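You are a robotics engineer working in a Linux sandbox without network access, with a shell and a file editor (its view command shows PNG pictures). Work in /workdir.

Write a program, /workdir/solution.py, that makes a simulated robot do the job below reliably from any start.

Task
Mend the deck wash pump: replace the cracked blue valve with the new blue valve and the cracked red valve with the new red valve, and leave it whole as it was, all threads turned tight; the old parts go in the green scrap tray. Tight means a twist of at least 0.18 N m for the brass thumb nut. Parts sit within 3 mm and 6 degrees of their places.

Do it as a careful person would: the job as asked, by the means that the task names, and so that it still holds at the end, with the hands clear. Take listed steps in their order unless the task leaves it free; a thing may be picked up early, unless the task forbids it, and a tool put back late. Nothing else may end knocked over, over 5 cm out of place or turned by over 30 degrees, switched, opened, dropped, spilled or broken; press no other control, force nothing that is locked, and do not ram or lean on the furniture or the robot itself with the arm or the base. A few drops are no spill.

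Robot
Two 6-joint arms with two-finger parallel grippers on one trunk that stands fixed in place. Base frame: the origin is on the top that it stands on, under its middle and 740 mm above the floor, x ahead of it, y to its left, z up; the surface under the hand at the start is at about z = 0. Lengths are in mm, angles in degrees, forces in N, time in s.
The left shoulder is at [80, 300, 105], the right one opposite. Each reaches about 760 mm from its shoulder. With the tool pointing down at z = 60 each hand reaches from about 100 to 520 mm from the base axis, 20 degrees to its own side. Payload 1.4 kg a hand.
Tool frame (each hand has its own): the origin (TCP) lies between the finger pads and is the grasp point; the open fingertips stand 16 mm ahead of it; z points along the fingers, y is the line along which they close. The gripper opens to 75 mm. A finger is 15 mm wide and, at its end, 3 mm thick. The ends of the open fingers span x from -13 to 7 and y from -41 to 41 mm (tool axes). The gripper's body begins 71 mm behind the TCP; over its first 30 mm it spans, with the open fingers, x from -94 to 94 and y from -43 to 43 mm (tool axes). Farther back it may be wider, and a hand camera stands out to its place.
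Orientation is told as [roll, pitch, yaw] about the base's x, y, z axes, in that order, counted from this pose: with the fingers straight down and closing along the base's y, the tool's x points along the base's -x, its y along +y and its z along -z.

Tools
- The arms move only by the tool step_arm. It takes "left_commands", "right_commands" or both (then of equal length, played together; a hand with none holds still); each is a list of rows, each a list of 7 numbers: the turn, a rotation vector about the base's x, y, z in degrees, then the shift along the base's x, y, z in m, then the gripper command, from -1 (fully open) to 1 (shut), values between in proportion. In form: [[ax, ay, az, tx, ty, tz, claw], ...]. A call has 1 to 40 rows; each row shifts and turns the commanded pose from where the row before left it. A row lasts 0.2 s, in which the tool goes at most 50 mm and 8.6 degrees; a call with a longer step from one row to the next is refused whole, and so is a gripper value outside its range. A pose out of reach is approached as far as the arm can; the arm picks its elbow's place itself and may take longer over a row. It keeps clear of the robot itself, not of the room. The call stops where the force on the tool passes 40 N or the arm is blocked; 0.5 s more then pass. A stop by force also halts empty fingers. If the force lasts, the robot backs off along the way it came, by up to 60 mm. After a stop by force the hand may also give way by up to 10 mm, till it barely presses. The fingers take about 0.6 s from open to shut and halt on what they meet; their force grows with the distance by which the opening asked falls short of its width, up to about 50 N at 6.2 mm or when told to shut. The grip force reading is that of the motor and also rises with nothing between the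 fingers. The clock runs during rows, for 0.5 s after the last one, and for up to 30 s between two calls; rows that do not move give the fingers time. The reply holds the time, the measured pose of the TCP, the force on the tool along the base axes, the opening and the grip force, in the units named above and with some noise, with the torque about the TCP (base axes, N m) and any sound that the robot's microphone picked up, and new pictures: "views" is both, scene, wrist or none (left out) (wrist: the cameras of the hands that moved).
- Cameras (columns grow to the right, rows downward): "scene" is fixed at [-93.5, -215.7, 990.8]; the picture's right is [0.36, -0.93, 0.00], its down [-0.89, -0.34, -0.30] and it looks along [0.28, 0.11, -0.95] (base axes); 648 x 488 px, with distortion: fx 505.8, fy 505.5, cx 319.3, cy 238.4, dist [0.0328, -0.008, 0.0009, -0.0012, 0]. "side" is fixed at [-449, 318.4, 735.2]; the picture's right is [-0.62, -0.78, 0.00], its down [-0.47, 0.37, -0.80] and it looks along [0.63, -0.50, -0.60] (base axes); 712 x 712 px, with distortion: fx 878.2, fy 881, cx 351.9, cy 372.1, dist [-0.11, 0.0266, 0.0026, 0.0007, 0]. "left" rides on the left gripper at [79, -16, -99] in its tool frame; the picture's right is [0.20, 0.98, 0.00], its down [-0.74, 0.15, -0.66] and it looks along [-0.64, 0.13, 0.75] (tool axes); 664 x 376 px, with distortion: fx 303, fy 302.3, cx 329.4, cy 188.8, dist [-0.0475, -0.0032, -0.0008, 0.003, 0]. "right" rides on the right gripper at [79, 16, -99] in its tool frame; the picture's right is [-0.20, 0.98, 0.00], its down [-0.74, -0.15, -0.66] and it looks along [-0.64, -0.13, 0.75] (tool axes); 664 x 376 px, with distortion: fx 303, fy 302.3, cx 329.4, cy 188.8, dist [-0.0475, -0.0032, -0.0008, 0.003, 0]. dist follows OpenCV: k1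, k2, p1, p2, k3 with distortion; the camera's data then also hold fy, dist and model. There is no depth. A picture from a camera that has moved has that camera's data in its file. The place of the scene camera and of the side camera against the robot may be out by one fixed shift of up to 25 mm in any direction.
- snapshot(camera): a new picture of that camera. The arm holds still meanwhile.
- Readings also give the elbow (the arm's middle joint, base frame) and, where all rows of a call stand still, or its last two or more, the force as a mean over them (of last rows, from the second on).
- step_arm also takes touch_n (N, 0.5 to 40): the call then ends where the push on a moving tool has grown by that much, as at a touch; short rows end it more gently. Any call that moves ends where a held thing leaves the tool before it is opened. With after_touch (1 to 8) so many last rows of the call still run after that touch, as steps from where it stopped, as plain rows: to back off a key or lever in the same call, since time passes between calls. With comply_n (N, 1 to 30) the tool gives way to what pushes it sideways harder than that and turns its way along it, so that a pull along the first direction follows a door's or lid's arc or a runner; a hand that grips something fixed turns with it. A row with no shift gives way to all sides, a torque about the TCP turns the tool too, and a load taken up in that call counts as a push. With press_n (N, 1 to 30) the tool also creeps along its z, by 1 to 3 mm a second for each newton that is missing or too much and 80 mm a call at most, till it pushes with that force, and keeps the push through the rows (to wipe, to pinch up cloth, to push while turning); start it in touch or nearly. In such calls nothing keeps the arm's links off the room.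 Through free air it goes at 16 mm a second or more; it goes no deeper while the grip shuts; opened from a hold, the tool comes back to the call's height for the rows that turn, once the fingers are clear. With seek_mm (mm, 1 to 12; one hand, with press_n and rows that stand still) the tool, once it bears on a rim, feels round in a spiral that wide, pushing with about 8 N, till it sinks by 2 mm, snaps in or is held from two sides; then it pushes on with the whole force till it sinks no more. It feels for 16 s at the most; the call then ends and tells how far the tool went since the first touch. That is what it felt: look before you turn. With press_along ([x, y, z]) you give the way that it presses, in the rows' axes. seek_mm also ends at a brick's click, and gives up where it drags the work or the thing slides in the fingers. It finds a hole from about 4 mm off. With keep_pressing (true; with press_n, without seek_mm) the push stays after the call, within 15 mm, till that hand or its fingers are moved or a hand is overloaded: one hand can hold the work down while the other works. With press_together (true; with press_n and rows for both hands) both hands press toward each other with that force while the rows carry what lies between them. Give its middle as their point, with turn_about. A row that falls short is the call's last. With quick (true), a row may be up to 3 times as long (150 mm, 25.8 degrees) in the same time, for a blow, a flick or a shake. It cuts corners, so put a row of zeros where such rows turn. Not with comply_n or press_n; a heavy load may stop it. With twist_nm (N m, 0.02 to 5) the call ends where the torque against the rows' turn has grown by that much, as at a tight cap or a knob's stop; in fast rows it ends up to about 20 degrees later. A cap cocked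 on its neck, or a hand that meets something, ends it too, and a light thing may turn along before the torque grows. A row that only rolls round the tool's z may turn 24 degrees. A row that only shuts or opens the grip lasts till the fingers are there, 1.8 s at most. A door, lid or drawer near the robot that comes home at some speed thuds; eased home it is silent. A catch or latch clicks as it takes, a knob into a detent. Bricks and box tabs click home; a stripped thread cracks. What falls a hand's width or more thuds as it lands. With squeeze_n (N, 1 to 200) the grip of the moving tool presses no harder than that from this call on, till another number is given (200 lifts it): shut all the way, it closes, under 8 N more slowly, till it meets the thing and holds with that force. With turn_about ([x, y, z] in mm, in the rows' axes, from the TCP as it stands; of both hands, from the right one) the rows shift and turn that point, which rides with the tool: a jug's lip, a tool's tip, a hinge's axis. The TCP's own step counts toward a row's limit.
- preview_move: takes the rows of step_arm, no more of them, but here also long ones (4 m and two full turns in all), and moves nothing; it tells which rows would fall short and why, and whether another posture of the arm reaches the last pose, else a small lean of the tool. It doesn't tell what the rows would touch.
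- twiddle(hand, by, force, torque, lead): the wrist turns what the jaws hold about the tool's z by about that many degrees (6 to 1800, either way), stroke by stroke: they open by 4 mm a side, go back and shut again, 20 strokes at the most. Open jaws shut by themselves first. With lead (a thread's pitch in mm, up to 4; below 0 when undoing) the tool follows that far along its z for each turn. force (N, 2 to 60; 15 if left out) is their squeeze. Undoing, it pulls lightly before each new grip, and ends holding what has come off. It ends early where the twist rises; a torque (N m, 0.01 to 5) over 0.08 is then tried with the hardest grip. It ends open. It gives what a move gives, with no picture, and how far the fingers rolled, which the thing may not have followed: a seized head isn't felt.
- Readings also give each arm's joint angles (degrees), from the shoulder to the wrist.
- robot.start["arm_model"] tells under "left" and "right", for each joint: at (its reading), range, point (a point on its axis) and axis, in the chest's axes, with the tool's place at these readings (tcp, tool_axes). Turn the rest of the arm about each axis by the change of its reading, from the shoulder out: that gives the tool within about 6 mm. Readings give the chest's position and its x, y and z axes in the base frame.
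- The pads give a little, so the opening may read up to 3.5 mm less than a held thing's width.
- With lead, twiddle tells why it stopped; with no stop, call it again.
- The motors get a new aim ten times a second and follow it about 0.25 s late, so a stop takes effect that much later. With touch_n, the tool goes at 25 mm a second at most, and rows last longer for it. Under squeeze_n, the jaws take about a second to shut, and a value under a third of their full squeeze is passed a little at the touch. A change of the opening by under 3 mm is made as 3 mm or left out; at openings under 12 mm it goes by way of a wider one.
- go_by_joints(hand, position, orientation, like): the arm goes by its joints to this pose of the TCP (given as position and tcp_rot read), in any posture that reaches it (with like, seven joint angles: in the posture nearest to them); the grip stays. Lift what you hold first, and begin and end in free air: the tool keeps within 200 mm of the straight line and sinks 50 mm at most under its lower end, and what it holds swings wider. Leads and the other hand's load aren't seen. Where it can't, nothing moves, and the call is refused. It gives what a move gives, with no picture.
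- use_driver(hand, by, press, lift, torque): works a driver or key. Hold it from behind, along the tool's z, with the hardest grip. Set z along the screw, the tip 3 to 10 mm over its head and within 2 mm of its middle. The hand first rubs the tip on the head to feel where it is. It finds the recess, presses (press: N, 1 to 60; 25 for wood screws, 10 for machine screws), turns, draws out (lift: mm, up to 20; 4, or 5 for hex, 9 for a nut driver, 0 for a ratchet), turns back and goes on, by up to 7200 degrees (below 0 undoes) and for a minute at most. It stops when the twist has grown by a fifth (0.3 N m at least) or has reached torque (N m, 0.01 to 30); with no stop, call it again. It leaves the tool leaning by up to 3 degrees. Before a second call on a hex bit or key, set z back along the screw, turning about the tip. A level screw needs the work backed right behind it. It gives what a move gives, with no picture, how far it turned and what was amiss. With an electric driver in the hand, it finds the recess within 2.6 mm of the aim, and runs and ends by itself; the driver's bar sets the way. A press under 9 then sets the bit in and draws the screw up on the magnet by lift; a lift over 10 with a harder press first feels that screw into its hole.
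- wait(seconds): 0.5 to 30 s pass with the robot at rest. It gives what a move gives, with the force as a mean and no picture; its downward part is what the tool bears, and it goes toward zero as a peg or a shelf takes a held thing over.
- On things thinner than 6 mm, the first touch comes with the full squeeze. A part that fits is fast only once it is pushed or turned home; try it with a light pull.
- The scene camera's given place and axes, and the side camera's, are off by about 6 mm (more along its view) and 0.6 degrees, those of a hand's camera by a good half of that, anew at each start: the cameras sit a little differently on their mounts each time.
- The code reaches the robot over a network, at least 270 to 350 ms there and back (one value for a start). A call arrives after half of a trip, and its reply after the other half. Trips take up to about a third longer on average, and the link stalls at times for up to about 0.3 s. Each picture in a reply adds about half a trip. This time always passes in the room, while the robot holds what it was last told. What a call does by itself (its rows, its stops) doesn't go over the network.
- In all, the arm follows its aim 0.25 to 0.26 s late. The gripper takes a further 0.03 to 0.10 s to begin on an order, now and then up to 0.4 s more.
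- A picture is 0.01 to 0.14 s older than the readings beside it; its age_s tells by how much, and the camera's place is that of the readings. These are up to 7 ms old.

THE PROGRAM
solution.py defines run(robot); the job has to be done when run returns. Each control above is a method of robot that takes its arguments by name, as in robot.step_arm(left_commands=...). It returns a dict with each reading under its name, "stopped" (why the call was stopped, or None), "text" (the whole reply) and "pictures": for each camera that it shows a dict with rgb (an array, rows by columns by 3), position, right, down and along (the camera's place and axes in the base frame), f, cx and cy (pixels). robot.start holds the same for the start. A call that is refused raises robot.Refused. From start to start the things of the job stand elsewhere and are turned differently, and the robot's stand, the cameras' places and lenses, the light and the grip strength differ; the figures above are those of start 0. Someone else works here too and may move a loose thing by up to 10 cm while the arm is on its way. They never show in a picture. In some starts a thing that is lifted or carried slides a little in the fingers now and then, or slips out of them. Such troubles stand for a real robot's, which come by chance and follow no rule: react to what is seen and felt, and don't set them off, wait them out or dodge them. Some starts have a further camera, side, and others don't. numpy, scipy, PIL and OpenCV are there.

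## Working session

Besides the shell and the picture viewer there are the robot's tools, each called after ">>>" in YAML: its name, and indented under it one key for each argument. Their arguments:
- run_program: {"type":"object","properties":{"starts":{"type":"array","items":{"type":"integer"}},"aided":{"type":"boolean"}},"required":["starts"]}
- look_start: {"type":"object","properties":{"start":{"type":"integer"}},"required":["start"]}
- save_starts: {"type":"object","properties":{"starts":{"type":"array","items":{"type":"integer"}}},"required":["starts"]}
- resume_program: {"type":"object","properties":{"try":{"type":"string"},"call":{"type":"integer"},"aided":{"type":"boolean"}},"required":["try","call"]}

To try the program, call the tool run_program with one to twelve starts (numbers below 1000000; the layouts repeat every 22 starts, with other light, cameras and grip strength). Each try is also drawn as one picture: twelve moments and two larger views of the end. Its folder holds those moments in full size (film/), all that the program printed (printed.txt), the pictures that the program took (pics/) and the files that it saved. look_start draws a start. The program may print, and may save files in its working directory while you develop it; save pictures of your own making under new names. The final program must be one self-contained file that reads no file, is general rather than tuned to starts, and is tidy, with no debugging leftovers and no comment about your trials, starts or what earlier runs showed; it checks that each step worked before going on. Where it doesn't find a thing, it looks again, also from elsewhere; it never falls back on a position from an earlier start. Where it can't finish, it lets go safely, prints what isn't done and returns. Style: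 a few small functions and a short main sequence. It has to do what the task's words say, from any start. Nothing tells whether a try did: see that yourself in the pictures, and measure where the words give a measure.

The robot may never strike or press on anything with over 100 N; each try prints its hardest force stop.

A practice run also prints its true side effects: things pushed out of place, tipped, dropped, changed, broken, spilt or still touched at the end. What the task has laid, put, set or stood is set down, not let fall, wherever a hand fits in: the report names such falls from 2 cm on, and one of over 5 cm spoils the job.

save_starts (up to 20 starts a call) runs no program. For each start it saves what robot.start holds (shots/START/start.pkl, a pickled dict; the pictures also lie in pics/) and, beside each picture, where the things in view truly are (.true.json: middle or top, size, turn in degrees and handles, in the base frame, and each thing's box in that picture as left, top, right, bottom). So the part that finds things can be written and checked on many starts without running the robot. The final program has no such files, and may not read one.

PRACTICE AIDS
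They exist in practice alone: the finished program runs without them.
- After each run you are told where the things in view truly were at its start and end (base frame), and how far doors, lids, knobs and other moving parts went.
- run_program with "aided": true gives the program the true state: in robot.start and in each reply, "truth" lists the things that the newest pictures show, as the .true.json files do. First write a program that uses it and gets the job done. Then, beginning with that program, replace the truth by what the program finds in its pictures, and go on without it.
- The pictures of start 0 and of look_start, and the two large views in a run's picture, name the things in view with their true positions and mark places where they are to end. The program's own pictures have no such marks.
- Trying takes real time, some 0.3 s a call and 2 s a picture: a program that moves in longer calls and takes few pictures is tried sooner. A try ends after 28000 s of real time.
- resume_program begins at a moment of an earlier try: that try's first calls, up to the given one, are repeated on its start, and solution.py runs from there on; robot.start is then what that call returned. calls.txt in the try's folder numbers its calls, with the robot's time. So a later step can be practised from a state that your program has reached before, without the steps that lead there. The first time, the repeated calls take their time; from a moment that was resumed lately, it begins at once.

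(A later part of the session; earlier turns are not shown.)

```bash
cd /workdir; wc -l dev/*.py | head -30; cat dev/h_job.py
```

```text
   163 dev/a_geo.py
    58 dev/b_model.py
     6 dev/build.py
   191 dev/c_view.py
     8 dev/crop.py
    43 dev/d_find.py
    85 dev/dbg.py
    39 dev/dims.py
   114 dev/e_cal.py
   281 dev/f_arm.py
  1633 dev/final_024.py
    44 dev/fitarm.py
    72 dev/fitfinger.py
    18 dev/fitpump.py
   394 dev/g_bench.py
   501 dev/h_job.py
     1 dev/head.py
    28 dev/kin.py
    41 dev/lib.py
     8 dev/lineup.py
    13 dev/mont.py
    16 dev/off.py
    23 dev/p_prev.py
    21 dev/rect.py
    37 dev/replay.py
    86 dev/sfm.py
    21 dev/story.py
     3 dev/stub.py
     6 dev/sub.py
    13 dev/t_121.py
# ---------------------------------------------------------------- picking up and putting down

YAWS, LEANS, SIDE_LEANS = np.arange(0, 360, 15), (0, 12, 24, 35, 45, -12, -24, -34), (0, -8, 8, -16, 16)
FLEX = 1.5  # mm by which the readings go on past a touch


def ground_of(thing):
    return apply(thing.pose, thing.shape.skin)[:, 2].min() if thing.toppled else thing.pose[2, 3]


def tip_height(thing):
    """How high over the ground the fingertips are to stand when they shut on the thing."""
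    return max(thing.grip.tips, apply(thing.pose, thing.grip.middle * UP)[2] - 10.5 - ground_of(thing))


def grasps(thing):
    """Tool poses round the resting thing, and how unwelcome each is."""
    pose, grip = thing.pose, thing.grip
    place, lying = apply(pose, grip.middle * UP), 25 < tilt(pose) < 155
    tips, poses, costs = ground_of(thing) + tip_height(thing), [], []
    for lean, side in itertools.product(LEANS, (0,) if thing.shape is HEAD else SIDE_LEANS):
        offset = shift(1.7 * (thing.shape is not NUT) + lean / 20, side / 10, 8 - FINGER_END)
        hand = TOOL_DOWN @ turn(y=-lean) @ turn(x=side) @ offset
        lowest = apply(hand, [(x, 0, FINGER_END) for x in FINGER[0][1:3]])[:, 2].min() - abs(side) * grip.opening / 145
        hand[2, 3] += tips - lowest
        for yaw in (0, 180, -10, 10, 170, 190) if lying else YAWS:
            poses.append(shift(*place[:2]) @ turn(z=yaw_of(pose) + yaw) @ hand)
            if thing.toppled:
                cost = 20 + 20 * pose[:3, 2] @ poses[-1][:3, 2] + abs(lean) / 20
                cost += abs(wrap(yaw, 180)) / 3 if lying else -abs(lean) / 6
            else:
                cost = (lean / 13) ** 2 + {VALVE: abs(wrap(yaw, 60)) / 10, NUT: 12 * bool(lean or side), HEAD: 0}[thing.shape]
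            costs.append(cost + (side / 5) ** 2)
    return np.array(poses), np.array(costs)


def headroom(thing, pose):
    """How high the thing has to be lifted from this pose to be clear of what stands round it."""
    return 30 if pose[2, 3] < 50 else {NUT: 15, VALVE: 30, HEAD: 40}[thing.shape]


def yaws_in_place(thing):
    return YAWS if thing.shape is VALVE else np.array([0])


def awkwardness(arm, thing, holds, target):
    """How awkward each hold (a tool pose in the thing's frame, at all yaws in turn) is at the target."""
    costs = arm.rate(target @ holds, headroom(thing, target), thing.grip.opening, thing)[0]
    return costs if thing.shape is HEAD else costs.reshape(-1, len(YAWS)).min(1).repeat(len(YAWS))


def pick(arm, thing, target=None):
    """Take the thing up, with a grasp that also serves at the target; a small thing's level is felt first."""
    def goal(height):
        return shift(*thing.middle - middle + height * UP) @ goals[index]

    thing.grip, planned, middle = thing.grips[int(thing.toppled)], thing.pose, thing.middle
    goals, costs = grasps(thing)
    if target is not None and not thing.toppled:
        costs += np.minimum(awkwardness(arm, thing, inv(planned) @ goals, target), 30 if thing.shape is HEAD else 12)
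    if thing.shape is VALVE:
        goals, costs = np.vstack([goals @ shift(x) for x in (0, -4, 4)]), np.r_[costs, costs + 3, costs + 3]
    costs += sum(3 * likeness(tried, goals) for tried in thing.tried)
    feel = 0 if thing.shape is HEAD or thing.carrier is arm.bench.pump else tip_height(thing) - thing.grip.ledge
    arm.grip(thing.grip.opening)
    index, lift = arm.approach(shift(z=-feel) @ goals, costs, headroom(thing, planned), thing.grip.opening, thing)
    thing.tried.append(goals[index])
    for height in (min(lift - feel, 75 + 60 * goals[index][2, 0]), 20):
        arm.settle(goal(height), 1.2)
        look_at(arm, thing, snapshot(arm))
        turned = norm((thing.pose - planned)[:3, 2]) > 0.5 and len(thing.tried) < 4
        if turned or norm(thing.middle - middle) > 20:
            raise Trouble(f"the {thing.name} is not where it was")
        if not arm.has_room(goal(-feel), thing):
            raise Trouble(f"there is no room for this grasp on the {thing.name}")
    arm.settle(goal(18), 0.8)
    touched = arm.lower(goal(-feel - 11 if feel else 0))
    level = (arm.pose - goal(-feel))[2, 3] + FLEX
    log("level", touched, level, to_twist(inv(goal(0)) @ arm.pose))
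    if touched and level > 8 or feel and not touched:
        raise Trouble(f"the fingers do not feel the {thing.lose()} where it seems to be")
    if feel:
        thing.put(shift(z=level) @ thing.pose, thing.carrier)
        arm.move(goal(1), step=5)
    see_closely(arm, thing, 0.5 if level < 4 else 2.5)
    arm.rebase()
    arm.move(goal(0), step=2, touch_n=8)
    log("grasp miss", to_twist(inv(goal(0)) @ arm.pose), "lean", np.degrees(np.arcsin(-goal(0)[2, :2])).round(), "lift", lift)
    close_on(arm, thing)
    arm.rise(lift - feel)


def see_closely(arm, thing, level_doubt):
    view = snapshot(arm)
    if thing.carrier is arm.bench.pump:
        see_pump(arm, view)
    if not sight(arm, view, thing, level_doubt):
        raise Trouble(f"the {thing.name} is not between the fingers")


def close_on(arm, thing):
    """Shut the fingers on the thing, which comes to lie square and midway between them."""
    if abs(arm.grip(0, squeeze_n=thing.grip.squeeze) - thing.grip.width) > 3:
        arm.grip(thing.grip.opening)
        raise Trouble(f"the fingers missed the {thing.lose()}")
    may_shift = thing.shape is VALVE and thing.carrier is None
    thing.put(thing.pose, arm)
    thing.tried.clear()
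    middle = apply(thing.local, thing.grip.middle * UP)
    if thing.shape is not HEAD:
        thing.local = shift(*middle) @ turn(y=heading(thing.local[[2, 0], 2])) @ shift(z=-thing.grip.middle)
    thing.taken = thing.local = shift(y=-middle[1]) @ thing.local
    if may_shift:
        sight_load(arm, snapshot(arm), np.outer((0, -2.5, 2.5, -5, 5), np.cross(arm.pose[:3, 1], UP)))
        log("in hand", (thing.local - thing.taken)[:3, 3])
        thing.taken = thing.local


def bring(arm, targets, costs):
    """Carry the load to above the best of these poses; that pose and the height above it."""
    thing = arm.load
    sight_load(arm, snapshot(arm))
    goals = np.array(targets) @ inv(thing.local)
    index, lift = arm.approach(goals, costs, headroom(thing, targets[0]), thing.grip.opening, thing)
    return targets[index], lift


def let_go(arm, rest, carrier, lift):
    """Open the fingers on a load that rests about at this pose, and see that it stays there."""
    thing = arm.load
    thing.put(rest, carrier)
    arm.grip(thing.grip.opening)
    arm.rise(min(lift, 24))
    try:
        look_at(arm, thing, snapshot(arm))
    finally:
        arm.rise(lift - 24)


def set_down(arm, places, carrier=None, righting=False):
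    """Put the load down at the best of these places, in a way that it can rest in or else as upright as may be."""
    def manageable(tilts):
        ways = map(thing.laid, {sign * angle for angle in tilts for sign in (-1, 1)})
        return [laid for laid in ways if tilt(laid @ inv(thing.local)) > 130]

    thing = arm.load
    ways = not righting and manageable((0, *thing.tilts)) or manageable(range(0, 181, 10))
    target, lift = bring(arm, [shift(*place) @ turn(z=yaw) @ laid for laid in ways for place in places for yaw in YAWS],
                         [tilt(laid) / 3 + rank / 4 for laid in ways for rank in range(len(places)) for _ in YAWS])
    arm.settle(shift(z=30) @ target @ inv(thing.local), 2)
    view = snapshot(arm)
    sight_load(arm, view)
    if carrier:
        before = carrier.middle
        look_at(arm, carrier, view)
        if norm(carrier.middle - before) > 12:
            raise Trouble(f"the {carrier.name} is not where it was")
        target = shift(*carrier.middle - before) @ target
    arm.lower(shift(z=-8) @ target @ inv(thing.local))
    log("set down", thing.name, (thing.pose - target)[:3, 3], "tilt", tilt(target))
    if thing.pose[2, 3] > target[2, 3] + (14 if carrier else 9):
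        arm.rise(lift)
        arm.bench.bare[norm(TABLE - target[:3, 3], axis=1) < 30] = False
        raise Trouble(f"the {thing.name} met something on its way down")
    let_go(arm, shift(*(thing.pose - target)[:2, 3]) @ target, carrier, lift)


def fetch(arm, thing, target=None):
    """Get the thing into the hand with a hold that serves at the target; to that end it may be stood elsewhere first."""
    def serves():
        if thing.shape is NUT:
            return tilt(thing.local) > 174
        holds = np.array([turn(z=yaw) for yaw in yaws_in_place(thing)]) @ inv(thing.local)
        return awkwardness(arm, thing, holds, target).min() < np.inf

    for _ in range(6):
        locate(arm, thing)
        if arm.load is thing and not thing.toppled and serves():
            return
        if arm.load is thing:
            set_down(arm, free_spots(arm, thing), righting=thing.toppled)
        else:
            pick(arm, thing, target)
    raise Trouble(f"the {thing.name} will not stand up")


def line_up(arm, local, height):
    """Hold the load at this height over a pose on the pump, as seen in one picture of both; the tool's pose down there."""
    thing = arm.load
    for attempt in range(4):
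        view = snapshot(arm)
        seen = see_pump(arm, view)
        sight_load(arm, view)
        miss = to_twist(inv(seen @ local @ shift(z=height)) @ thing.pose)
        log("line up", thing.name, miss)
        if attempt == 3 or norm(miss[3:5]) + abs(miss[2]) * (thing.shape is HEAD) < 0.8 and abs(miss[5]) < 2.5:
            return seen @ local @ inv(thing.local)
        arm.settle(arm.eased(seen @ local @ shift(z=height) @ inv(thing.local)), 0.6)


def fit_in(arm):
    """Put the load into its place on the pump."""
    thing, pump = arm.load, arm.bench.pump
    yaws = yaws_in_place(thing)
    target, lift = bring(arm, [pump.pose @ thing.home @ turn(z=yaw) for yaw in yaws], 6.0 * (yaws % 60 > 0))
    local = inv(pump.pose) @ target
    arm.settle(target @ shift(z=thing.entry + 12) @ inv(thing.local), 2)
    for _ in range(2):
        level = line_up(arm, local, thing.entry + 4)[2, 3]
        if thing.shape is VALVE:
            level += (thing.pose - arm.pose @ thing.taken)[2, 3]
        if press_home(arm, level):
            let_go(arm, pump.pose @ local, pump, lift)
            log("fitted", thing.name, to_twist(inv(thing.home) @ thing.local))
            break
        arm.rise(level + thing.entry + 8 - arm.pose[2, 3])
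    if not thing.at_home:
        give_up_hold(arm, lift - thing.entry)
        raise Trouble(f"the {thing.name} does not go into its place")


def press_home(arm, level):
    """Lower the load until the tool is at this level, feeling for the way in if need be; whether it has gone in."""
    entered = level + max(arm.load.entry - 10, 4)
    arm.lower(shift(z=level - arm.pose[2, 3] - 4) @ arm.pose)
    log("fit in", arm.load.name, arm.pose[2, 3] - level)
    if arm.pose[2, 3] > level + 4:
        feeling = {"seek_mm": 4} if arm.pose[2, 3] > entered else {}
        arm.send(arm.still(8), press_n=8, press_along=[0, 0, -1], **feeling)
        arm.goal = arm.told
        log("sought", arm.load.name, arm.pose[2, 3] - level)
    return arm.pose[2, 3] < entered


def give_up_hold(arm, lift):
    """Stand a load that will not fit on the table, to be taken afresh."""
    if arm.load:
        arm.rise(lift)
        set_down(arm, free_spots(arm, arm.load))


# ---------------------------------------------------------------- the nuts

SWEEP, PITCH, NUT_GRIP = 117, 1.0, NUT_KIND.grips[0]
LEAD = PITCH * 2 * SWEEP / 360


def over_stud(arm, nut, height, roll):
    """The tool round the nut's stud, set for a nut that stands so high over its home."""
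    place = apply(arm.bench.pump.pose @ nut.home, (NUT_GRIP.tips + FINGER_END + height) * UP)
    return arm.eased(pointing_down(place, arm.bearing(place) + roll))


def stroke(arm, nut, heights, rolls, step=22):
    """Rows that roll the tool round the stud."""
    shares = np.linspace(0, 1, int(abs(rolls[1] - rolls[0]) / step) + 2)[1:]
    poses = [over_stud(arm, nut, np.interp(t, (0, 1), heights), np.interp(t, (0, 1), rolls)) for t in shares]
    return arm.rows(arm.solve(poses), turning=24)


def wind_back(arm, nut, height, roll):
    """Open the fingers and roll back for the next stroke."""
    rows = arm.rows(arm.solve([over_stud(arm, nut, height, -roll)])) + arm.still()
    arm.opening = 36
    arm.send(rows + arm.still() + stroke(arm, nut, (height, height), (-roll, roll)) + arm.still())
    arm.goal[2, 3] = arm.told[2, 3]
    arm.rebase(0.3)
    arm.opening = 0


def comes_off(arm, nut, height, roll):
    """Whether the gripped nut follows a light pull."""
    for pull, limit in ((3.5, -3.5), (6.5, -5)):
        arm.move(over_stud(arm, nut, height + pull, roll), step=1.8)
        if arm.reading("ft_force")[2] < limit:
            return False
    return True


def go_over_stud(arm, nut, height, roll):
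    if not any(arm.travel(arm.solve([over_stud(arm, nut, height, share * roll)])[0]) for share in (1, 0.9, 0.7)):
        raise OutOfReach(f"the {arm.side} hand finds no way to the stud")


def reach_nut(arm, nut, height):
    """Bring the open fingers down round a nut that is on its stud."""
    arm.opening, nut.grip = NUT_GRIP.opening, NUT_GRIP
    go_over_stud(arm, nut, height + 24, -SWEEP)
    for above in (24, 14):
        arm.settle(over_stud(arm, nut, height + above, -SWEEP), 1.5)
        see_pump(arm, snapshot(arm))
    arm.settle(over_stud(arm, nut, height, -SWEEP))


def unscrew(arm, nut):
    """Turn the nut off its stud and hold it above."""
    height = (nut.local - nut.home)[2, 3]
    reach_nut(arm, nut, height + 0.5)
    arm.bench.pump.doubt(2)
    arm.opening = 0
    for _ in range(16):
        rows = stroke(arm, nut, (height + 0.5, height + 0.5 + LEAD), (-SWEEP, SWEEP))
        arm.send(arm.still() + rows + arm.still(), squeeze_n=NUT_GRIP.squeeze)
        if abs(arm.reading("grip_width") - NUT_GRIP.width) > 4:
            raise Trouble(f"the fingers missed the {nut.lose()}")
        height = min(height + LEAD, 7)
        nut.local = nut.home @ shift(z=height)
        if height > 5 and comes_off(arm, nut, height + 0.5, SWEEP):
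            nut.put(nut.pose @ shift(z=6), arm)
            nut.taken = nut.local
            arm.rise(16)
            return
        wind_back(arm, nut, height + 0.5, -SWEEP)
    raise Trouble("the nut does not come off")


def start_thread(arm, nut):
    """Set the held nut on its stud and turn it until a light pull no longer lifts it."""
    pump = arm.bench.pump
    go_over_stud(arm, nut, nut.entry + 18, SWEEP)
    arm.settle(over_stud(arm, nut, nut.entry + 10, SWEEP), 2)
    local = nut.home @ turn(z=yaw_of(inv(pump.pose) @ nut.pose))
    level = line_up(arm, local, nut.entry + 3)[2, 3]
    arm.lower(shift(z=level - arm.pose[2, 3] + nut.entry - 6) @ arm.pose, 4)
    height = (arm.pose - over_stud(arm, nut, 0, SWEEP))[2, 3]
    log("on stud", to_twist(inv(pump.pose @ local) @ nut.pose), height)
    for _ in range(3):
        arm.send(stroke(arm, nut, (height - 0.5, height - 0.5 - LEAD), (SWEEP, -SWEEP)) + arm.still())
        log("first stroke", (arm.pose - over_stud(arm, nut, height, -SWEEP))[2, 3])
        if not comes_off(arm, nut, height - LEAD, -SWEEP):
            nut.put(pump.pose @ nut.home @ shift(z=5), pump)
            return height - LEAD
        arm.send(stroke(arm, nut, (height + 5, height + 5), (-SWEEP, SWEEP)) + arm.still())
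        arm.move(over_stud(arm, nut, height - 1, SWEEP), step=1.5)
    give_up_hold(arm, 25)
    raise Trouble("the nut does not take the thread")


def run_down(arm, nut, height):
    """Turn the nut down its stud until it bears on the head."""
    for _ in range(14):
        wind_back(arm, nut, height, SWEEP)
        low = max(height - LEAD, 0)
        rows = stroke(arm, nut, (height, low), (SWEEP, -SWEEP))
        if arm.send(arm.still() + rows + arm.still(), squeeze_n=NUT_GRIP.squeeze, twist_nm=0.12):
            nut.local = nut.home
            return
        height = low
    raise Trouble("the nut does not draw tight")


def tighten(arm, nut):
    """Turn the nut on in small steps until the wrist bears a good deal more than the twist that is asked for."""
    for _ in range(4):
        arm.grip(36)
        arm.rebase()
        roll = wrap(heading(-arm.pose[:, 0]) - arm.bearing(nut.pose[:, 3]))
        arm.send(stroke(arm, nut, (0.5, 0.5), (roll, 30)) + arm.still())
        arm.settle(over_stud(arm, nut, 0.5, 30))
        arm.grip(0, squeeze_n=45)
        arm.send(arm.still(3))
        for roll in range(24, -40, -6):
            arm.move(over_stud(arm, nut, 0.5, roll))
            if arm.reading("wrist_torque")[2] > 0.33:
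                arm.grip(NUT_GRIP.opening)
                arm.rise(26)
                return
    raise Trouble("the nut does not draw tight")


# ---------------------------------------------------------------- the job

def park(arm, thing):
    """Take a nut or the head off the pump and stand it on a free place."""
    locate(arm, thing)
    spots = free_spots(arm, thing)
    if thing.shape is NUT and thing.carrier is arm.bench.pump:
        unscrew(arm, thing)
    if arm.load is not thing:
        pick(arm, thing)
    set_down(arm, spots)


def scrap(arm, valve):
    tray = arm.bench.tray
    locate(arm, tray)
    locate(arm, valve)
    places = apply(tray.pose, [(x, 0, TRAY_FLOOR) for x in (-23, 23)])
    if valve.carrier not in (tray, arm):
        pick(arm, valve)
    if valve.carrier is arm:
        set_down(arm, places, tray)
    if valve.carrier is not tray:
        raise Trouble(f"the {valve.name} is not in the tray")


def check_scrap(arm, *valves):
    """Look afresh where the tray and the valves are, and put back any that is not in it."""
    for thing in (*valves, arm.bench.tray):
        if thing.pose is not None and thing is not arm.load:
            thing.lose()
    for valve in valves:
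        scrap(arm, valve)


def mount(arm, thing):
    locate(arm, thing)
    if not thing.at_home:
        fetch(arm, thing, arm.bench.pump.pose @ thing.home)
        fit_in(arm)


def close_pump(arm, head):
    """Put the head on over the new valves; if it stands proud, take it off again and see to them first."""
    bench = arm.bench
    locate(arm, head)
    if head.carrier is bench.pump and head.local[2, 3] < STUD_TOP - 5 and not head.at_home:
        park(arm, head)
        for valve in bench.new:
            valve.lose()
    for thing in (*bench.new, head):
        mount(arm, thing)


def fasten(arm, nut):
    locate(arm, nut)
    if nut.carrier is arm.bench.pump:
        height = (nut.local - nut.home)[2, 3]
        reach_nut(arm, nut, height)
    else:
        fetch(arm, nut)
        height = start_thread(arm, nut)
    arm.bench.pump.doubt(2)
    run_down(arm, nut, height)
    tighten(arm, nut)
    look_at(arm, nut, snapshot(arm))
    log("nut", to_twist(inv(nut.home) @ nut.local))
    if not nut.at_home:
        raise Trouble("the nut is not down on the head")


def persist(step, arm, *things):
    """Do a step; if it goes wrong, take it up again from where things then stand."""
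    outward = 0
    for attempts_left in range(17, -1, -1):
        try:
            arm.other.tuck(outward)
            return step(arm, *things)
        except Trouble as trouble:
            log("TROUBLE", trouble)
            if not attempts_left:
                raise
            arm.back_off()
            if isinstance(trouble, OutOfReach):
                withdraw(arm)
                arm, outward = arm.other, 75
                for thing in things:
                    if thing.carrier is None and thing.pose is not None:
                        thing.lose()


def withdraw(arm):
    """Stand any load down, on a free place or else right where it is, and draw the hand back."""
    with contextlib.suppress(Trouble):
        if arm.load:
            set_down(arm, free_spots(arm, arm.load))
    with contextlib.suppress(Trouble):
        if arm.load:
            arm.lower(shift(z=-arm.load.pose[2, 3] - 8) @ arm.pose)
            arm.load.lose()
            arm.back_off()
        arm.tuck()


def plan(bench):
    """The steps of the job, each with the arm that is to try it first and the things that it concerns."""
    left, right, (left_nut, right_nut) = bench.left, bench.right, bench.nuts
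    return [(get_bearings, right), (locate, right, bench.tray, *bench.new),
            (park, right, right_nut), (park, left, left_nut), (park, left, bench.head),
            (scrap, right, bench.old[0]), (mount, right, bench.new[0]),
            (scrap, right, bench.old[1]), (mount, right, bench.new[1]),
            (close_pump, left, bench.head), (fasten, left, left_nut), (fasten, right, right_nut),
            (check_scrap, right, *bench.old)]


def run(robot):
    bench = Bench(robot)
    steps = plan(bench)
    try:
        for arm in bench.arms:
            arm.draw_back()
        while steps:
            persist(*steps[0])
            steps.pop(0)
        print("The pump is mended and the cracked valves are in the scrap tray.")
    except Trouble as trouble:
        print(f"Stopped, because {trouble}. Not done:")
        for step, _, *things in steps:
            print("-", step.__name__.replace("_", " "), ", ".join(thing.name for thing in things))
    for arm in bench.arms:
        withdraw(arm)
```

```bash
cd /workdir; cat dev/f_arm.py
```

```text
# ---------------------------------------------------------------- moving

class Trouble(Exception):
    """A step of the job that went wrong."""


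class OutOfReach(Trouble):
    """A step that the other arm may be better placed for."""


def pointing_down(position, yaw):
    """The tool upright at this place, with its camera looking toward the yaw."""
    return shift(*position) @ turn(z=yaw) @ TOOL_DOWN


def crowding(gaps):
    return 6 * np.exp(-np.maximum(gaps, -8) / 8).sum(-1)


def likeness(pose, poses):
    """How alike (0 to 1) the poses are turned."""
    return np.exp(-norm(to_twist(inv(pose) @ poses)[:, :3], axis=1) / 20)


class Arm:
    """One arm, moved and read in true poses."""

    TUCKED = np.array([0.0, -22, 105, 84, 90, 0])
    LIFTS = np.array([0, 15, 30, 40, 52, 75, 105, 135])

    def __init__(self, bench, side):
        self.bench, self.side, self.joints = bench, side, bench.calibration.joints[side]
        self.opening, self.goal = OPEN, self.told

    def reading(self, name):
        return self.bench.reply[f"{self.side}_{name}"]

    @property
    def angles(self):
        return np.array(self.reading("joint angles"))[self.joints.used]

    @property
    def told(self):
        rotation = Rotation.from_euler("xyz", self.reading("tcp_rot"), degrees=True).as_matrix()
        return pose_of(self.reading("position"), rotation) @ TOOL_DOWN

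    @property
    def errors(self):
        return self.bench.calibration.errors(self.side)

    @property
    def pose(self):
        return self.joints.correction(self.angles, self.errors) @ self.told

    @property
    def load(self):
        return next((thing for thing in self.bench.things if thing.carrier is self), None)

    @property
    def other(self):
        return next(arm for arm in self.bench.arms if arm is not self)

    def bearing(self, place):
        return heading(place[:2] - self.joints.foot[:2])

    def solve(self, poses):
        return self.joints.solve(poses, self.errors)

    def eased(self, pose, slack=1.0):
        """The pose, with the fingers swung outward about their tips as little as the wrist's range needs."""
        frame, leans = shift(*apply(pose, (0, 0, 8))) @ turn(z=self.bearing(pose[:, 3])), np.arange(0, 31, 6)
        wrist = self.solve([frame @ turn(y=-lean) @ inv(frame) @ pose for lean in leans])[:, 3]
        lean = np.interp(slack - self.joints.range[3, 1], -wrist, leans)
        return frame @ turn(y=-lean) @ inv(frame) @ pose

    def rows(self, postures, step=25.0, turning=8.0):
        """Rows that lead on from the last goal through these joint readings."""
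        if self.joints.slack(postures).min() < -4:
            raise Trouble(f"the {self.side} arm does not reach that far")
        rows = []
        for goal in self.joints.forward(postures):
            rotation, way = to_twist(goal @ inv(self.goal))[:3], goal[:3, 3] - self.goal[:3, 3]
            count = int(max(norm(way) / step, norm(rotation) / turning) + 1)
            rows += [[*map(float, rotation / count), *map(float, way / count / 1000), self.claw]] * count
            self.goal = goal
        return rows

    @property
    def claw(self):
        return 1 - 2 * self.opening / OPEN

    def still(self, count=1):
        return [[0.0] * 6 + [self.claw]] * count

    def send(self, rows, **options):
        """Play the rows; whether they ended at a touch or a twist that the options ask for."""
        if max(norm(row[:3]) for row in rows) > 8.5:
            options["quick"] = True
        for first in range(0, len(rows), 40):
            reply = self.bench.call("step_arm", **{f"{self.side}_commands": rows[first:first + 40]}, **options)
            stopped = reply["stopped"] or ""
            if stopped or "out of reach" in reply["text"]:
                self.goal = self.told
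            if stopped:
                break
        mishap = "body" in stopped or stopped and "asked" not in stopped and "seek_mm" not in options
        if mishap:
            self.bench.call("wait", seconds=1)
        if self.load and self.reading("grip_width") < self.load.grip.width - 7:
            raise Trouble(f"the {self.load.lose()} has left the fingers")
        if mishap:
            raise Trouble(stopped)
        return bool(stopped)

    def move(self, *poses, step=25.0, **options):
        return self.send(self.rows(self.solve(poses), step) + self.still(), **options)

    def rebase(self, share=1.0):
        """In free air, let the next rows also take up this share of what the soft joints have left over."""
        self.goal = self.goal @ from_twist(to_twist(inv(self.goal) @ self.told) * share)

    def settle(self, pose, within=0.9, step=12.0):
        """Go to the pose through free air, as closely as the joints' friction lets."""
        for _ in range(3):
            self.move(pose, step=step, touch_n=10)
            miss = to_twist(inv(pose) @ self.pose)
            miss = norm(miss[3:]) + norm(miss[:3]) * 0.5
            self.rebase(1 if miss > 2.5 else 0.6)
            if miss < within:
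                return
            if norm(self.reading("ft_force")) > 12:
                break
        if miss > 7:
            raise Trouble(f"the {self.side} hand is held up on its way")

    def lower(self, pose, touch=6):
        """Go down to the pose, but stop at a touch; whether there was one."""
        way = np.linspace(0, (self.pose - pose)[2, 3], 4, endpoint=False)[::-1]
        return self.move(*[shift(z=height) @ pose for height in way], step=2.5, touch_n=touch)

    def rise(self, height):
        """Go straight up or, where that is barred, back along the fingers, as far as the joints let."""
        top = self.pose[2, 3] + height
        for way, least in ((UP, 0), (self.pose[:3, 2] / min(self.pose[2, 2], -0.5), 12)):
            height = top - self.pose[2, 3]
            steps = np.linspace(0, height, int(abs(height) / 25) + 2)[1:]
            postures = self.solve([self.eased(shift(*way * step) @ self.pose) for step in steps])
            postures = postures[np.logical_and.accumulate(self.joints.slack(postures) > 0)]
            if height > least and len(postures):
                self.goal = self.told
                self.send(self.rows(postures, 10) + self.still())
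                self.rebase()

    def back_off(self):
        """After a mishap, open the fingers unless they carry something, and get clear."""
        with contextlib.suppress(Trouble):
            if not self.load:
                self.grip(max(self.opening, 42))
            self.rise(min(40, 180 - self.pose[2, 3]))

    def grip(self, opening, **options):
        self.opening = opening
        self.send(self.still(), **options)
        return self.reading("grip_width")

    def limbs(self, postures):
        """The foot, shoulder, upper arm, forearm and hand, each as two ends and a radius."""
        foot, links = self.joints.foot, self.joints.links(postures)
        shoulder, elbow, wrist, hand = (links[k][:, None, :3] @ np.r_[self.joints.points[k], 1] for k in (1, 2, 3, 4))
        return [(foot, foot + 90 * UP, 52), (shoulder, shoulder + UP, 38), (shoulder, elbow, 19), (elbow, wrist, 52),
                (hand, self.joints.forward(postures)[:, None, :3, 3], 102)]

    def gaps(self, postures, opening=None, target=None):
        """How near the arm comes to each obstacle in each posture; its load counts, unless it is the target.

        The robot keeps clear of itself by its readings, so those gaps are also reckoned without the calibration."""
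        if len(postures) > 200:
            return np.vstack([self.gaps(part, opening, target) for part in np.array_split(postures, len(postures) // 150 + 1)])
        skin = [hand_skin(round(opening or self.reading("grip_width")))]
        if self.load not in (None, target):
            skin.append(apply(self.load.local, self.load.shape.skin))
        points, told = (np.vstack(skin) @ poses[:, :3, :3].transpose(0, 2, 1) + poses[:, None, :3, 3]
                        for poses in (self.joints.bent(postures, self.errors), self.joints.forward(postures)))
        *limbs, (elbow, wrist, _), (hand, _, _) = self.limbs(postures)
        forearm = np.hstack([elbow + (wrist - elbow) * np.linspace(0, 1, 9)[:, None], hand])
        gaps = [points[..., 2].min(-1), WALL_Y - np.maximum(points[..., 1].max(-1), forearm[..., 1].max(-1) + 40)]
        for shape, pose in self.bench.scenery(target, self.load):
            gaps += list(np.minimum(shape.gaps(apply(inv(pose), points)), shape.gaps(apply(inv(pose), forearm), 45)))
        limbs += self.other.limbs(self.other.angles[None])
        gaps += [segment_distance(told, *ends).min(-1) - radius for *ends, radius in limbs]
        gaps += [segment_distance(forearm, *POLE_AXIS).min(-1) - 75, *STAND.gaps(points), *STAND.gaps(told, -2)]
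        return np.array(gaps).T

    def previewed(self, postures):
        """Whether the robot itself finds all these postures in reach, one after the other."""
        goal, rows = self.goal, self.rows(postures, 999, 999)
        self.goal = goal
        return "fall short" not in self.bench.call("preview_move", **{f"{self.side}_commands": rows})["text"]

    def has_room(self, goal, target):
        """Whether the hand can come down to the goal at the target."""
        postures = self.solve([shift(z=lift) @ goal for lift in (20, 10, 0)])
        clear = self.joints.slack(postures).min() > 0 and self.gaps(postures, None, target)[:, 1:].min() > -2
        return clear and self.previewed(postures)

    def route(self, goal, then=()):
        """Postures on a clear way to the goal, straight or by way of tucked ones; None if there is none."""
        if self.joints.slack(goal) < 0:
            return None
        start, ways = self.angles, []
        first, last = (np.r_[end[0], self.TUCKED[1:5], end[5]] for end in (start, goal))
        square = [np.r_[end[0], self.TUCKED[1:]] for end in (start, goal)]
        for vias in ([], [first], [last], [first, last], square, [first, *square, last]):
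            stations = [start, *vias, goal]
            way = np.vstack([start] + [np.linspace(a, b, int(norm((b - a) * (1, 1.3, 1.3, 1, 1, 0.4)) / 7) + 2)[1:]
                                       for a, b in zip(stations, stations[1:])])
            gaps = self.gaps(way)
            if np.all(gaps.min(0) > np.minimum(gaps[[0, -1]].min(0) - 1, 7)):
                ways.append((len(way) / 8 + crowding(gaps.min(0)), way[1:]))
        for _, way in sorted(ways, key=lambda w: w[0])[:2]:
            if self.previewed(np.vstack([way[::-1][::len(way) // 25 + 1][::-1], *then])):
                return way
        return None

    def travel(self, posture, then=()):
        """Go to the posture on a clear way, if there is one and the postures to follow are in reach too."""
        way = self.route(posture, then)
        if way is not None:
            self.send(self.rows(way, 25 if self.load else 35) + self.still())
            self.rebase()
        return way is not None

    def tuck(self, outward=0):
        """Draw the hand in, high over the table and swung by so many degrees away from the other arm, if there is room."""
        posture = self.TUCKED + outward * np.array([self.joints.sense * np.sign(self.joints.foot[1]), 0.33, -0.3, 0, 0, 0])
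        if self.gaps(posture[None]).min() < 0:
            posture = self.TUCKED
        if np.abs(self.angles - posture).max() > 5:
            self.travel(posture)

    def draw_back(self):
        """Leave the first posture sideways and with the fingers shut, since something may stand close beside them."""
        self.grip(0)
        self.move(shift(y=self.joints.foot[1] / 10) @ self.pose)
        self.tuck(8)
        self.grip(OPEN)

    def rate(self, goals, least, opening, target):
        """For each goal, how awkward it is to come down to it from at least so high, and the postures of that way."""
        lines = self.solve([shift(z=lift) @ goal for goal in goals for lift in self.LIFTS]).reshape(len(goals), -1, 6)
        slack = np.minimum.accumulate(self.joints.slack(lines), 1)
        free = slack > (1 if self.load else 2.5)
        gaps = self.gaps(np.vstack([self.angles, lines[free]]), opening, target)
        room = np.full((*free.shape, gaps.shape[1]), -1.0)
        room[free] = gaps[1:]
        room[..., 0] += 4 * free
        room = np.minimum.accumulate(room, 1)
        costs = crowding(room) + 2 * crowding(room[..., -2 * len(STAND.corners):])
        costs += 16 / np.maximum(slack, 2.5) ** 1.5 + (135 - self.LIFTS) / 60 + np.abs(lines[:, :1, 5]) / 80
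        costs[(room.min(-1) < 0) | (self.LIFTS < least)] = np.inf
        return costs.min(1), [line[level::-1] for line, level in zip(lines, costs.argmin(1))]

    def approach(self, goals, costs, least, opening, target):
        """Go to above the best of the goals that is in reach; its index and the height above it."""
        costs, lines = np.array(costs, float), {}
        for _ in range(80):
            while costs.argmin() not in lines:
                fresh = [k for k in np.argsort(costs, kind="stable") if k not in lines][:72]
                awkward, found = self.rate(goals[fresh], least, opening, target)
                costs[fresh] += awkward
                lines.update(zip(fresh, found))
            index = costs.argmin()
            if costs[index] == np.inf:
                break
            if self.travel(lines[index][0], lines[index][1:]):
                return index, self.LIFTS[len(lines[index]) - 1]
            costs += 3 * likeness(goals[index], goals)
            costs[index] = np.inf
        raise OutOfReach(f"the {self.side} hand finds no way in for the {target.name}")
```

```bash
cd /workdir; cat dev/g_bench.py
```

```text
# ---------------------------------------------------------------- keeping track of the things

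# A grip: the height of its middle on the thing, those of the fingertips and of the face under them over the ground,
# widths (mm) and force (N).
Grip = namedtuple("Grip", "middle tips ledge width opening squeeze")
# A kind: its distinct yaws, the tilts at which it can lie, the heights over its home at which it can rest,
# the height over its home at which it enters, and its grips when it stands and when it has toppled.
Kind = namedtuple("Kind", "shape bulk height yaws tilts perches entry grips", defaults=((), (), 0, ()))
NUT_KIND = Kind(NUT, NUT, NUT_HEIGHT, (0,), (45, 90, 180), (5.7,), 7,
                (Grip(10.6, 2.5, 0, 27, 42, 25), Grip(10.6, 2.5, 0, 27, 46, 25)))
VALVE_KIND = Kind(VALVE, VALVE, 25, (0, -15, 15, 30), (90, 110, 180), (0,), 10,
                  (Grip(20, 14.5, 12, 12.4, 19, 30), Grip(6, 2.5, 0, 24, 44, 25)))
HEAD_KIND = Kind(HEAD, HEAD, 40, range(-90, 90, 15), (), (0, 15, 29), 29, (Grip(33, 25, 22, 33, 52, 45),))
TRAY_KIND = Kind(TRAY, TRAY_WALLS, 25, range(-90, 90, 15))


class Thing:
    """A loose thing, with its pose on what carries it: the pump, the tray, a hand, or the table (None)."""

    def __init__(self, name, kind, colour, carrier=None, home=None):
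        self.__dict__.update(kind._asdict())
        self.name, self.colour, self.carrier, self.home = name, colour, carrier, home
        self.local = home if carrier else None
        self.last = self.grip = self.taken = None
        self.tried = []

    @property
    def pose(self):
        if self.carrier is None:
            return self.local
        return None if self.carrier.pose is None else self.carrier.pose @ self.local

    @property
    def middle(self):
        return apply(self.pose, self.height / 2 * UP)

    @property
    def toppled(self):
        return tilt(self.pose) > 25

    @property
    def at_home(self):
        miss = (self.local - self.home)[:3, 3] if isinstance(self.carrier, Pump) else np.full(3, np.inf)
        return norm(miss[:2]) < 3 and abs(miss[2]) < 3.5

    def laid(self, angle):
        """Its pose when it rests on the ground at this tilt, with its middle over the origin."""
        pose = turn(y=angle) @ shift(z=-self.height / 2)
        return shift(z=-apply(pose, self.shape.skin)[:, 2].min() if angle else self.height / 2) @ pose

    def put(self, pose, carrier=None):
        self.carrier, self.local = carrier, pose if carrier is None else inv(carrier.pose) @ pose

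    def lose(self):
        self.last, self.carrier, self.local = self.pose, None, None
        return self.name


class Pump:
    name, bulk, carrier = "pump", OPEN_PUMP, None

    def __init__(self, calibration):
        self.calibration = calibration

    @property
    def pose(self):
        return self.calibration.pump()

    def doubt(self, millimetres):
        self.calibration.move_pump(self.pose, millimetres)


class Bench:
    """The robot and all that it knows of the things before it."""

    def __init__(self, robot):
        self.robot, self.reply = robot, dict(robot.start)
        chest = np.array(self.reply["chest position"])
        self.calibration = Calibration({s: Joints(self.reply["arm_model"][s], chest) for s in ("right", "left")})
        self.right, self.left = self.arms = Arm(self, "right"), Arm(self, "left")
        self.pump, self.tray = Pump(self.calibration), Thing("scrap tray", TRAY_KIND, "green")
        self.head = Thing("pump head", HEAD_KIND, "grey", self.pump, shift(z=BODY_TOP))
        self.nuts = [Thing("thumb nut", NUT_KIND, "brass", self.pump, shift(x, 0, HEAD_TOP)) for x in ENDS]
        self.old = [Thing(f"cracked {colour} valve", VALVE_KIND, colour, self.pump, shift(x, 0, SEAT_FLOOR))
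                    for colour, x in (("blue", -SEAT_X), ("red", SEAT_X))]
        self.new = [Thing(f"new {valve.colour} valve", VALVE_KIND, valve.colour, home=valve.home) for valve in self.old]
        self.leaflet = Thing("leaflet", Kind(LEAFLET, LEAFLET, 262, ()), "white")
        self.things = [self.leaflet, self.tray, self.head, *self.nuts, *self.old, *self.new]
        self.bare = np.zeros(len(TABLE), bool)

    def call(self, tool, **arguments):
        try:
            reply = getattr(self.robot, tool)(**arguments)
        except self.robot.Refused as refusal:
            for arm in self.arms:
                arm.goal = arm.told
            raise Trouble(f"the robot refused a call ({refusal})") from refusal
        self.reply.update(reply)
        return reply

    def known(self, *but):
        return [thing for thing in self.things if thing not in but and thing.pose is not None]

    def scenery(self, *but):
        """The solids and poses of all things whose place is known."""
        return [(thing.bulk, thing.pose) for thing in [self.pump] * (self.pump not in but) + self.known(*but)]

    def shelves(self):
        """The level faces onto which a small thing can fall: their pose and half sizes, and whether it is the tray."""
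        faces = [(self.pump, 8.6, (69, 52)), (self.pump, BODY_TOP, (74, 34)),
                 (self.head, 22, (74, 28)), (self.tray, TRAY_FLOOR, (50, 40))]
        return [(thing.pose @ shift(z=z), half, thing is self.tray) for thing, z, half in faces if thing.pose is not None]

    def pump_as_it_stands(self):
        """The pump's shape, and the things that are part of it."""
        if not self.head.at_home:
            return OPEN_PUMP, []
        if all(nut.carrier is self.pump and nut.local[2, 3] < HEAD_TOP + 0.5 for nut in self.nuts):
            return WHOLE_PUMP, [self.head, *self.nuts, *self.old, *self.new]
        return CLOSED_PUMP, [self.head]


# ---------------------------------------------------------------- looking

def aim(arm, view):
    view.camera = arm.bench.calibration.camera(arm.side, arm.angles, view.told)
    view.blockers = [(fingers(round(arm.reading("grip_width"))), arm.pose), (POLE, np.eye(4))]
    return view


def snapshot(arm):
    return aim(arm, View(arm.bench.call("snapshot", camera=arm.side)["pictures"][arm.side]))


def sight_fingers(arm, view):
    """Learn from the open fingers how the camera sits on the hand."""
    calibration, (shape, tool) = arm.bench.calibration, view.blockers.pop(0)
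    fit = search(view, shape, [tool], spread(0.3, 0.3, 0.3, 3, 3, 3), 22, tries=1)
    if fit.share > 0.45:
        calibration.add(lambda values: inv(view.told @ from_twist(calibration.errors(arm.side, values)[12:])) @ arm.told,
                        inv(view.camera) @ fit.pose, inv(fit.information) + spread(0.2, 0.2, 0.2, 0.4, 0.2, 0.4))
    DEBUG(view, f"fingers {fit.share:.2f}")
    aim(arm, view)


def sight_pump(arm, view, wide=False):
    """The pump's fit in this picture, which also refines the calibration; None if it isn't seen."""
    def predict(values):
        return inv(calibration.camera(arm.side, arm.angles, view.told, values)) @ calibration.pump(values)

    bench, calibration = arm.bench, arm.bench.calibration
    shape, parts = bench.pump_as_it_stands()
    others, (covariance, play) = bench.scenery(bench.pump, *parts), calibration.expect(predict, arm.pose)
    if wide:
        fit = hunt(view, shape, bench.pump.pose, covariance, others)
    else:
        fit = search(view, shape, [bench.pump.pose], 2 * covariance + spread(0, 0, 0.3, 1, 1, 0), 12, others)
    DEBUG(view, f"pump {arm.side} {fit.share:.2f} {fit.amount:.0f} {to_twist(inv(arm.pose) @ bench.pump.pose @ inv(fit.pose) @ arm.pose)}", (shape, fit.pose), *others)
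    if fit.share < (0.4 if wide else 0.3) or fit.share * fit.merit() < (6 if wide else 2.8):
        return None
    seen = inv(view.camera) @ fit.pose
    calibration.add(predict, seen, inv(fit.information + 1e-4 * np.eye(6)) + play)
    aim(arm, view)
    return view.camera @ seen


def see_pump(arm, view):
    """The pump's pose as seen in this picture; if it is not there, it is looked for anew."""
    seen = sight_pump(arm, view)
    if seen is None:
        arm.rise(25)
        arm.bench.pump.doubt(35)
        calibrate(arm, 2)
        raise Trouble("the pump is not where it was")
    return seen


def fit_thing(view, thing, guesses, freedom, doubt, others):
    """The thing's fit within about so many millimetres of the guesses; None unless its edges and its colour agree."""
    def agreement(fit):
        return view.overlap(thing.shape, fit.pose, thing.colour, others)

    radius = int(doubt * view.lens[0, 0] / norm(guesses[0][:3, 3] - view.camera[:3, 3])) + 2
    fit = search(view, thing.shape, guesses, freedom, radius, others, tries=min(len(guesses), 24), upright=True,
                 judge=lambda fit: np.sqrt(fit.merit()) * agreement(fit) ** 2)
    overlap = agreement(fit)
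    DEBUG(view, f"{thing.name} {fit.share:.2f} {fit.amount:.0f} col {overlap:.2f} t{tilt(fit.pose):.0f} d {(fit.pose - guesses[0])[:3, 3]}", (thing.shape, fit.pose), *others, thing=thing, pose=fit.pose)
    good = np.all(np.greater((fit.share, fit.amount, overlap), (0.33, 25, 0.65) if thing.shape is HEAD else (0.18, 6, 0.42)))
    fit.share *= overlap
    return fit if good else None


def on_level(thing, doubt, level_doubt=0.02):
    """The freedom of a thing that rests on a level face."""
    return spread(0.02, 0.02, 8, doubt, doubt, 2 if thing.shape is HEAD else level_doubt)


def sight(arm, view, thing, level_doubt=2.5):
    """Whether the thing is seen about where it was thought to stand; its pose is brought up to date."""
    doubts = (4, 0.02) if thing.carrier is arm.bench.pump else (10, level_doubt)
    guesses = [thing.pose @ turn(z=yaw) for yaw in (thing.yaws if thing.shape is VALVE else [0])]
    fit = fit_thing(view, thing, guesses, on_level(thing, *doubts), doubts[0], arm.bench.scenery(thing))
    if fit:
        thing.put(fit.pose, thing.carrier)
    return fit is not None


def sight_load(arm, view, ways=np.outer((0, 4, 8), -UP)):
    """Bring up to date how the load lies between the fingers; a small thing may have slid in one of these ways."""
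    thing, others = arm.load, arm.bench.scenery(arm.load)
    if thing.shape is HEAD:
        fits = [fit_thing(view, thing, [thing.pose], spread(2, 2, 3, 2, 2, 3), 4, others)]
    else:
        freedom = spread(0.02, 0.02, 0.02, 0.5, 0.5, 1)
        fits = [fit_thing(view, thing, [shift(*way) @ arm.pose @ thing.taken], freedom, 0, others) for way in ways]
    found = [(fit.share / (1 + norm(way) / 15), fit.pose) for fit, way in zip(fits, ways) if fit]
    if found:
        thing.put(max(found, key=lambda entry: entry[0])[1], arm)


def rests(thing, spot, others):
    """Guesses at how the thing rests on this spot, a list for each tilt; once lost, it may lie or lean on something."""
    yield [spot @ turn(z=yaw) for yaw in thing.yaws]
    if thing.last is not None and thing.tilts:
        gaps = [np.min(shape.gaps(apply(inv(pose) @ spot, [[(0, 0, 4)]]))) for shape, pose in others]
        for angle in thing.tilts + (30, 150) * bool(spot[2, 3] < 50 and min(gaps) < 14):
            yield [spot @ turn(z=yaw) @ thing.laid(angle) for yaw in (range(0, 360, 20) if angle < 180 else [0])]


def candidates(bench, view, thing):
    """Where the thing may be, going by this picture: what would carry it, guesses at its pose, and their doubt."""
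    others = bench.scenery(thing)
    if thing.last is not None and thing.perches:
        yield bench.pump, [bench.pump.pose @ thing.home @ shift(z=z) @ turn(z=yaw) for z in thing.perches
                           for yaw in (thing.yaws if thing.shape is VALVE else [0])], 2
    if thing.shape is HEAD:
        places = thing.last[:2, 3] + list(itertools.product(range(-80, 81, 40), repeat=2))
        yield None, [shift(*place) @ turn(z=yaw_of(thing.last) + yaw) for place in places for yaw in thing.yaws], 25
        return
    size = np.ptp(thing.shape.skin[:, :2], axis=0).prod()
    for shelf, half, in_tray in [(np.eye(4), None, False)] + bench.shelves() * (thing is not bench.tray):
        for place, area in view.blobs(thing.colour, shelf[2, 3] + thing.height / 2):
            if half is None:
                near = norm(TABLE[:, :2] - place[:2], axis=1) < np.sqrt(size) + 15
                on_it = bench.bare[near].sum() > 0.2 * near.sum()
            else:
                on_it = np.all(np.abs(apply(inv(shelf), place)[:2]) < half)
            if 0.15 * size < area < 3 * size and on_it and view.sees(place[None], others, 3)[0]:
                for poses in rests(thing, shift(*place[:2], shelf[2, 3]), others):
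                    yield bench.tray if in_tray else None, poses, np.sqrt(size) / 4


def discover(arm, view, thing):
    """Whether the thing is seen anywhere in this picture, and for the most part."""
    bench, found = arm.bench, []
    for carrier, guesses, doubt in candidates(bench, view, thing):
        freedom = on_level(thing, min(2 * doubt, 10), 0.02 if carrier is bench.pump else 2.5)
        fit = fit_thing(view, thing, guesses, freedom, doubt, bench.scenery(thing))
        if fit and view.sees(apply(fit.pose, thing.shape.skin)).mean() > 0.7:
            middle = apply(fit.pose, thing.height / 2 * UP)
            if all(norm(other.middle - middle) > 15 for other in bench.known(thing) if other.shape is thing.shape):
                as_before = thing.last is not None and abs(tilt(fit.pose) - tilt(thing.last)) < 10
                favour = 1 + 0.1 * (carrier is bench.pump) + 0.1 * as_before
                found.append((fit.merit() * fit.amount * favour, fit.pose, carrier))
    if found:
        thing.put(*max(found, key=lambda entry: entry[0])[1:])
    return bool(found)


def look_at(arm, thing, view):
    """See that the thing still stands where it did, or where it has gone."""
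    if thing.carrier is arm.bench.pump:
        see_pump(arm, view)
    doubtful = thing.last is not None and thing.tilts and thing.carrier is not arm.bench.pump
    if not doubtful and sight(arm, view, thing):
        return
    place = thing.pose, thing.carrier
    thing.lose()
    if discover(arm, view, thing):
        return
    thing.put(*place)
    if thing.toppled or not sight(arm, view, thing):
        raise Trouble(f"the {thing.lose()} is not where it was")


def scan(arm, weights):
    """Pictures of the table, each from where the most of its weighted places that are still unseen show."""
    if not arm.load:
        arm.grip(OPEN)
    view = snapshot(arm)
    mount, (hand, _), scenery = inv(arm.pose) @ view.camera, view.blockers[0], arm.bench.scenery(arm.load) + [(POLE, np.eye(4))]
    postures = np.array([arm.TUCKED + (bearing, *stretch, 0, roll) for bearing in range(-90, 151, 20)
                         for stretch in ((0, 0, 0), (18, -14, 0)) for roll in (-95, -50, 0, 50, 95)])
    postures = postures[arm.gaps(postures).min(1) > 15]
    shown = []
    for tool in arm.joints.bent(postures, arm.errors):
        view.camera, view.blockers = tool @ mount, []
        near = (weights > 0) & (norm(TABLE - view.camera[:3, 3], axis=1) < 400) & view.sees(TABLE, border=30)
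        near[near] = view.sees(TABLE[near], [(hand, tool), *scenery], 5)
        shown.append(near)
    shown, weights = np.array(shown), weights.copy()
    for _ in range(10):
        best = np.argmax(shown @ weights - 1e-3 * norm(postures - arm.angles, axis=1))
        if arm.travel(postures[best]):
            view = snapshot(arm)
            note_bare_table(arm.bench, view)
            yield view
            weights[shown[best]] *= 0.2
        shown[best] = False


def note_bare_table(bench, view):
    """Mark which places show nothing but the table's own colour."""
    seen = view.sees(TABLE, bench.scenery(), 3) & (norm(TABLE - view.camera[:3, 3], axis=1) < 430)
    if seen.sum() > 100:
        bench.bare[seen] = view.sample(view.table_mask(TABLE[seen]), TABLE[seen])
        DEBUG(view, "bare", marks=(TABLE[seen], bench.bare[seen]))


def locate(arm, *things):
    """Look over the table until the place of each of these things is known."""
    missing = [thing for thing in things if thing.pose is None]
    if missing:
        near = (arm.bench.pump.pose if missing[0].last is None else missing[0].last)[:3, 3] * (1, 1, 0)
        for view in scan(arm, np.exp(-norm(TABLE - near, axis=1) / 110) * (norm(TABLE - arm.joints.foot, axis=1) < 450)):
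            missing = [thing for thing in missing if not discover(arm, view, thing)]
            if not missing:
                return
        raise OutOfReach(f"the {missing[0].name} is nowhere to be seen")


def free_spots(arm, thing):
    """Some places in easy reach with bare table all round them; small things leave those by the pump to the head.

    The longer the search goes on, the less it asks for."""
    bench, foot = arm.bench, arm.joints.foot
    reach = norm(TABLE - foot, axis=1)
    aside = norm(TABLE - bench.pump.pose[:3, 3], axis=1) if thing.shape is HEAD else np.abs(TABLE - foot)[:, 1]
    costs = 2 * np.abs(reach - 240) + aside
    views, free = scan(arm, ((reach > 100) & (reach < 370) & (TABLE[:, 0] > 90)) * 1.0), []
    above = TABLE[:, None] + UP * 10
    taken = np.any([np.min(shape.gaps(apply(inv(pose), above)), 0) < 10 for shape, pose in bench.scenery(thing)], 0)
    for ease in (0, 0, 0, 0, 0, 4, 8, 12, 16, 20, 24):
        radius = 92 - ease / 2 if thing.shape is HEAD else 55 - ease
        usable = (reach > 170) & (reach < 340 + ease) & (TABLE[:, 0] > 100) & (np.abs(TABLE[:, 1]) < 345 + ease)
        for spot in TABLE[usable][np.argsort(costs[usable])]:
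            disc = norm(TABLE - spot, axis=1) < radius
            if bench.bare[disc].mean() > 0.95 and not taken[disc].any() and all(norm(spot - other) > 25 for other in free):
                free.append(spot)
        if free:
            return free[:6]
        next(views, None)
    raise Trouble("there is no free place on the table")


def get_bearings(first):
    """Find the pump and the leaflet from afar, then learn from close by how each arm and its camera are truly set."""
    bench = first.bench
    for outward in (0, 60, 30):
        for arm in bench.arms:
            arm.tuck(outward)
        cameras = [camera for camera in ("scene", "side") if camera in bench.robot.start["pictures"]]
        views = [View(bench.call("snapshot", camera=camera)["pictures"][camera]) for camera in cameras]
        fit, view = max(zip(map(find_pump, views), views), key=lambda pair: pair[0].merit())
        if fit.share > 0.3:
            break
    else:
        raise Trouble("the pump is nowhere to be seen")
    bench.calibration.move_pump(fit.pose, 18)
    bench.leaflet.put(find_leaflet(view))
    for arm in (first.other, first):
        calibrate(arm, 3)
        arm.tuck()
    bench.leaflet.put(shift(*(bench.pump.pose - fit.pose)[:2, 3]) @ bench.leaflet.pose)
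    log("leaflet", to_twist(bench.leaflet.pose))


def calibrate(arm, wanted):
    """Look at the pump from several sides, until it has been made out in so many pictures."""
    sightings = 0
    for back, height, roll in [(40, 205, 0), (15, 195, -45), (25, 195, 45)] * 3:
        middle = arm.bench.pump.pose[:3, 3]
        yaw = arm.bearing(middle) + roll
        outward = turn(z=yaw)[:3, 0]
        if arm.travel(arm.solve([arm.eased(pointing_down(middle - back * outward + height * UP, yaw), 4)])[0]):
            view = snapshot(arm)
            if arm.opening == OPEN:
                sight_fingers(arm, view)
            sightings += sight_pump(arm, view, wide=sightings < 2) is not None
        if sightings == wanted:
            return
    raise Trouble(f"the {arm.side} hand's camera does not make out the pump")
```

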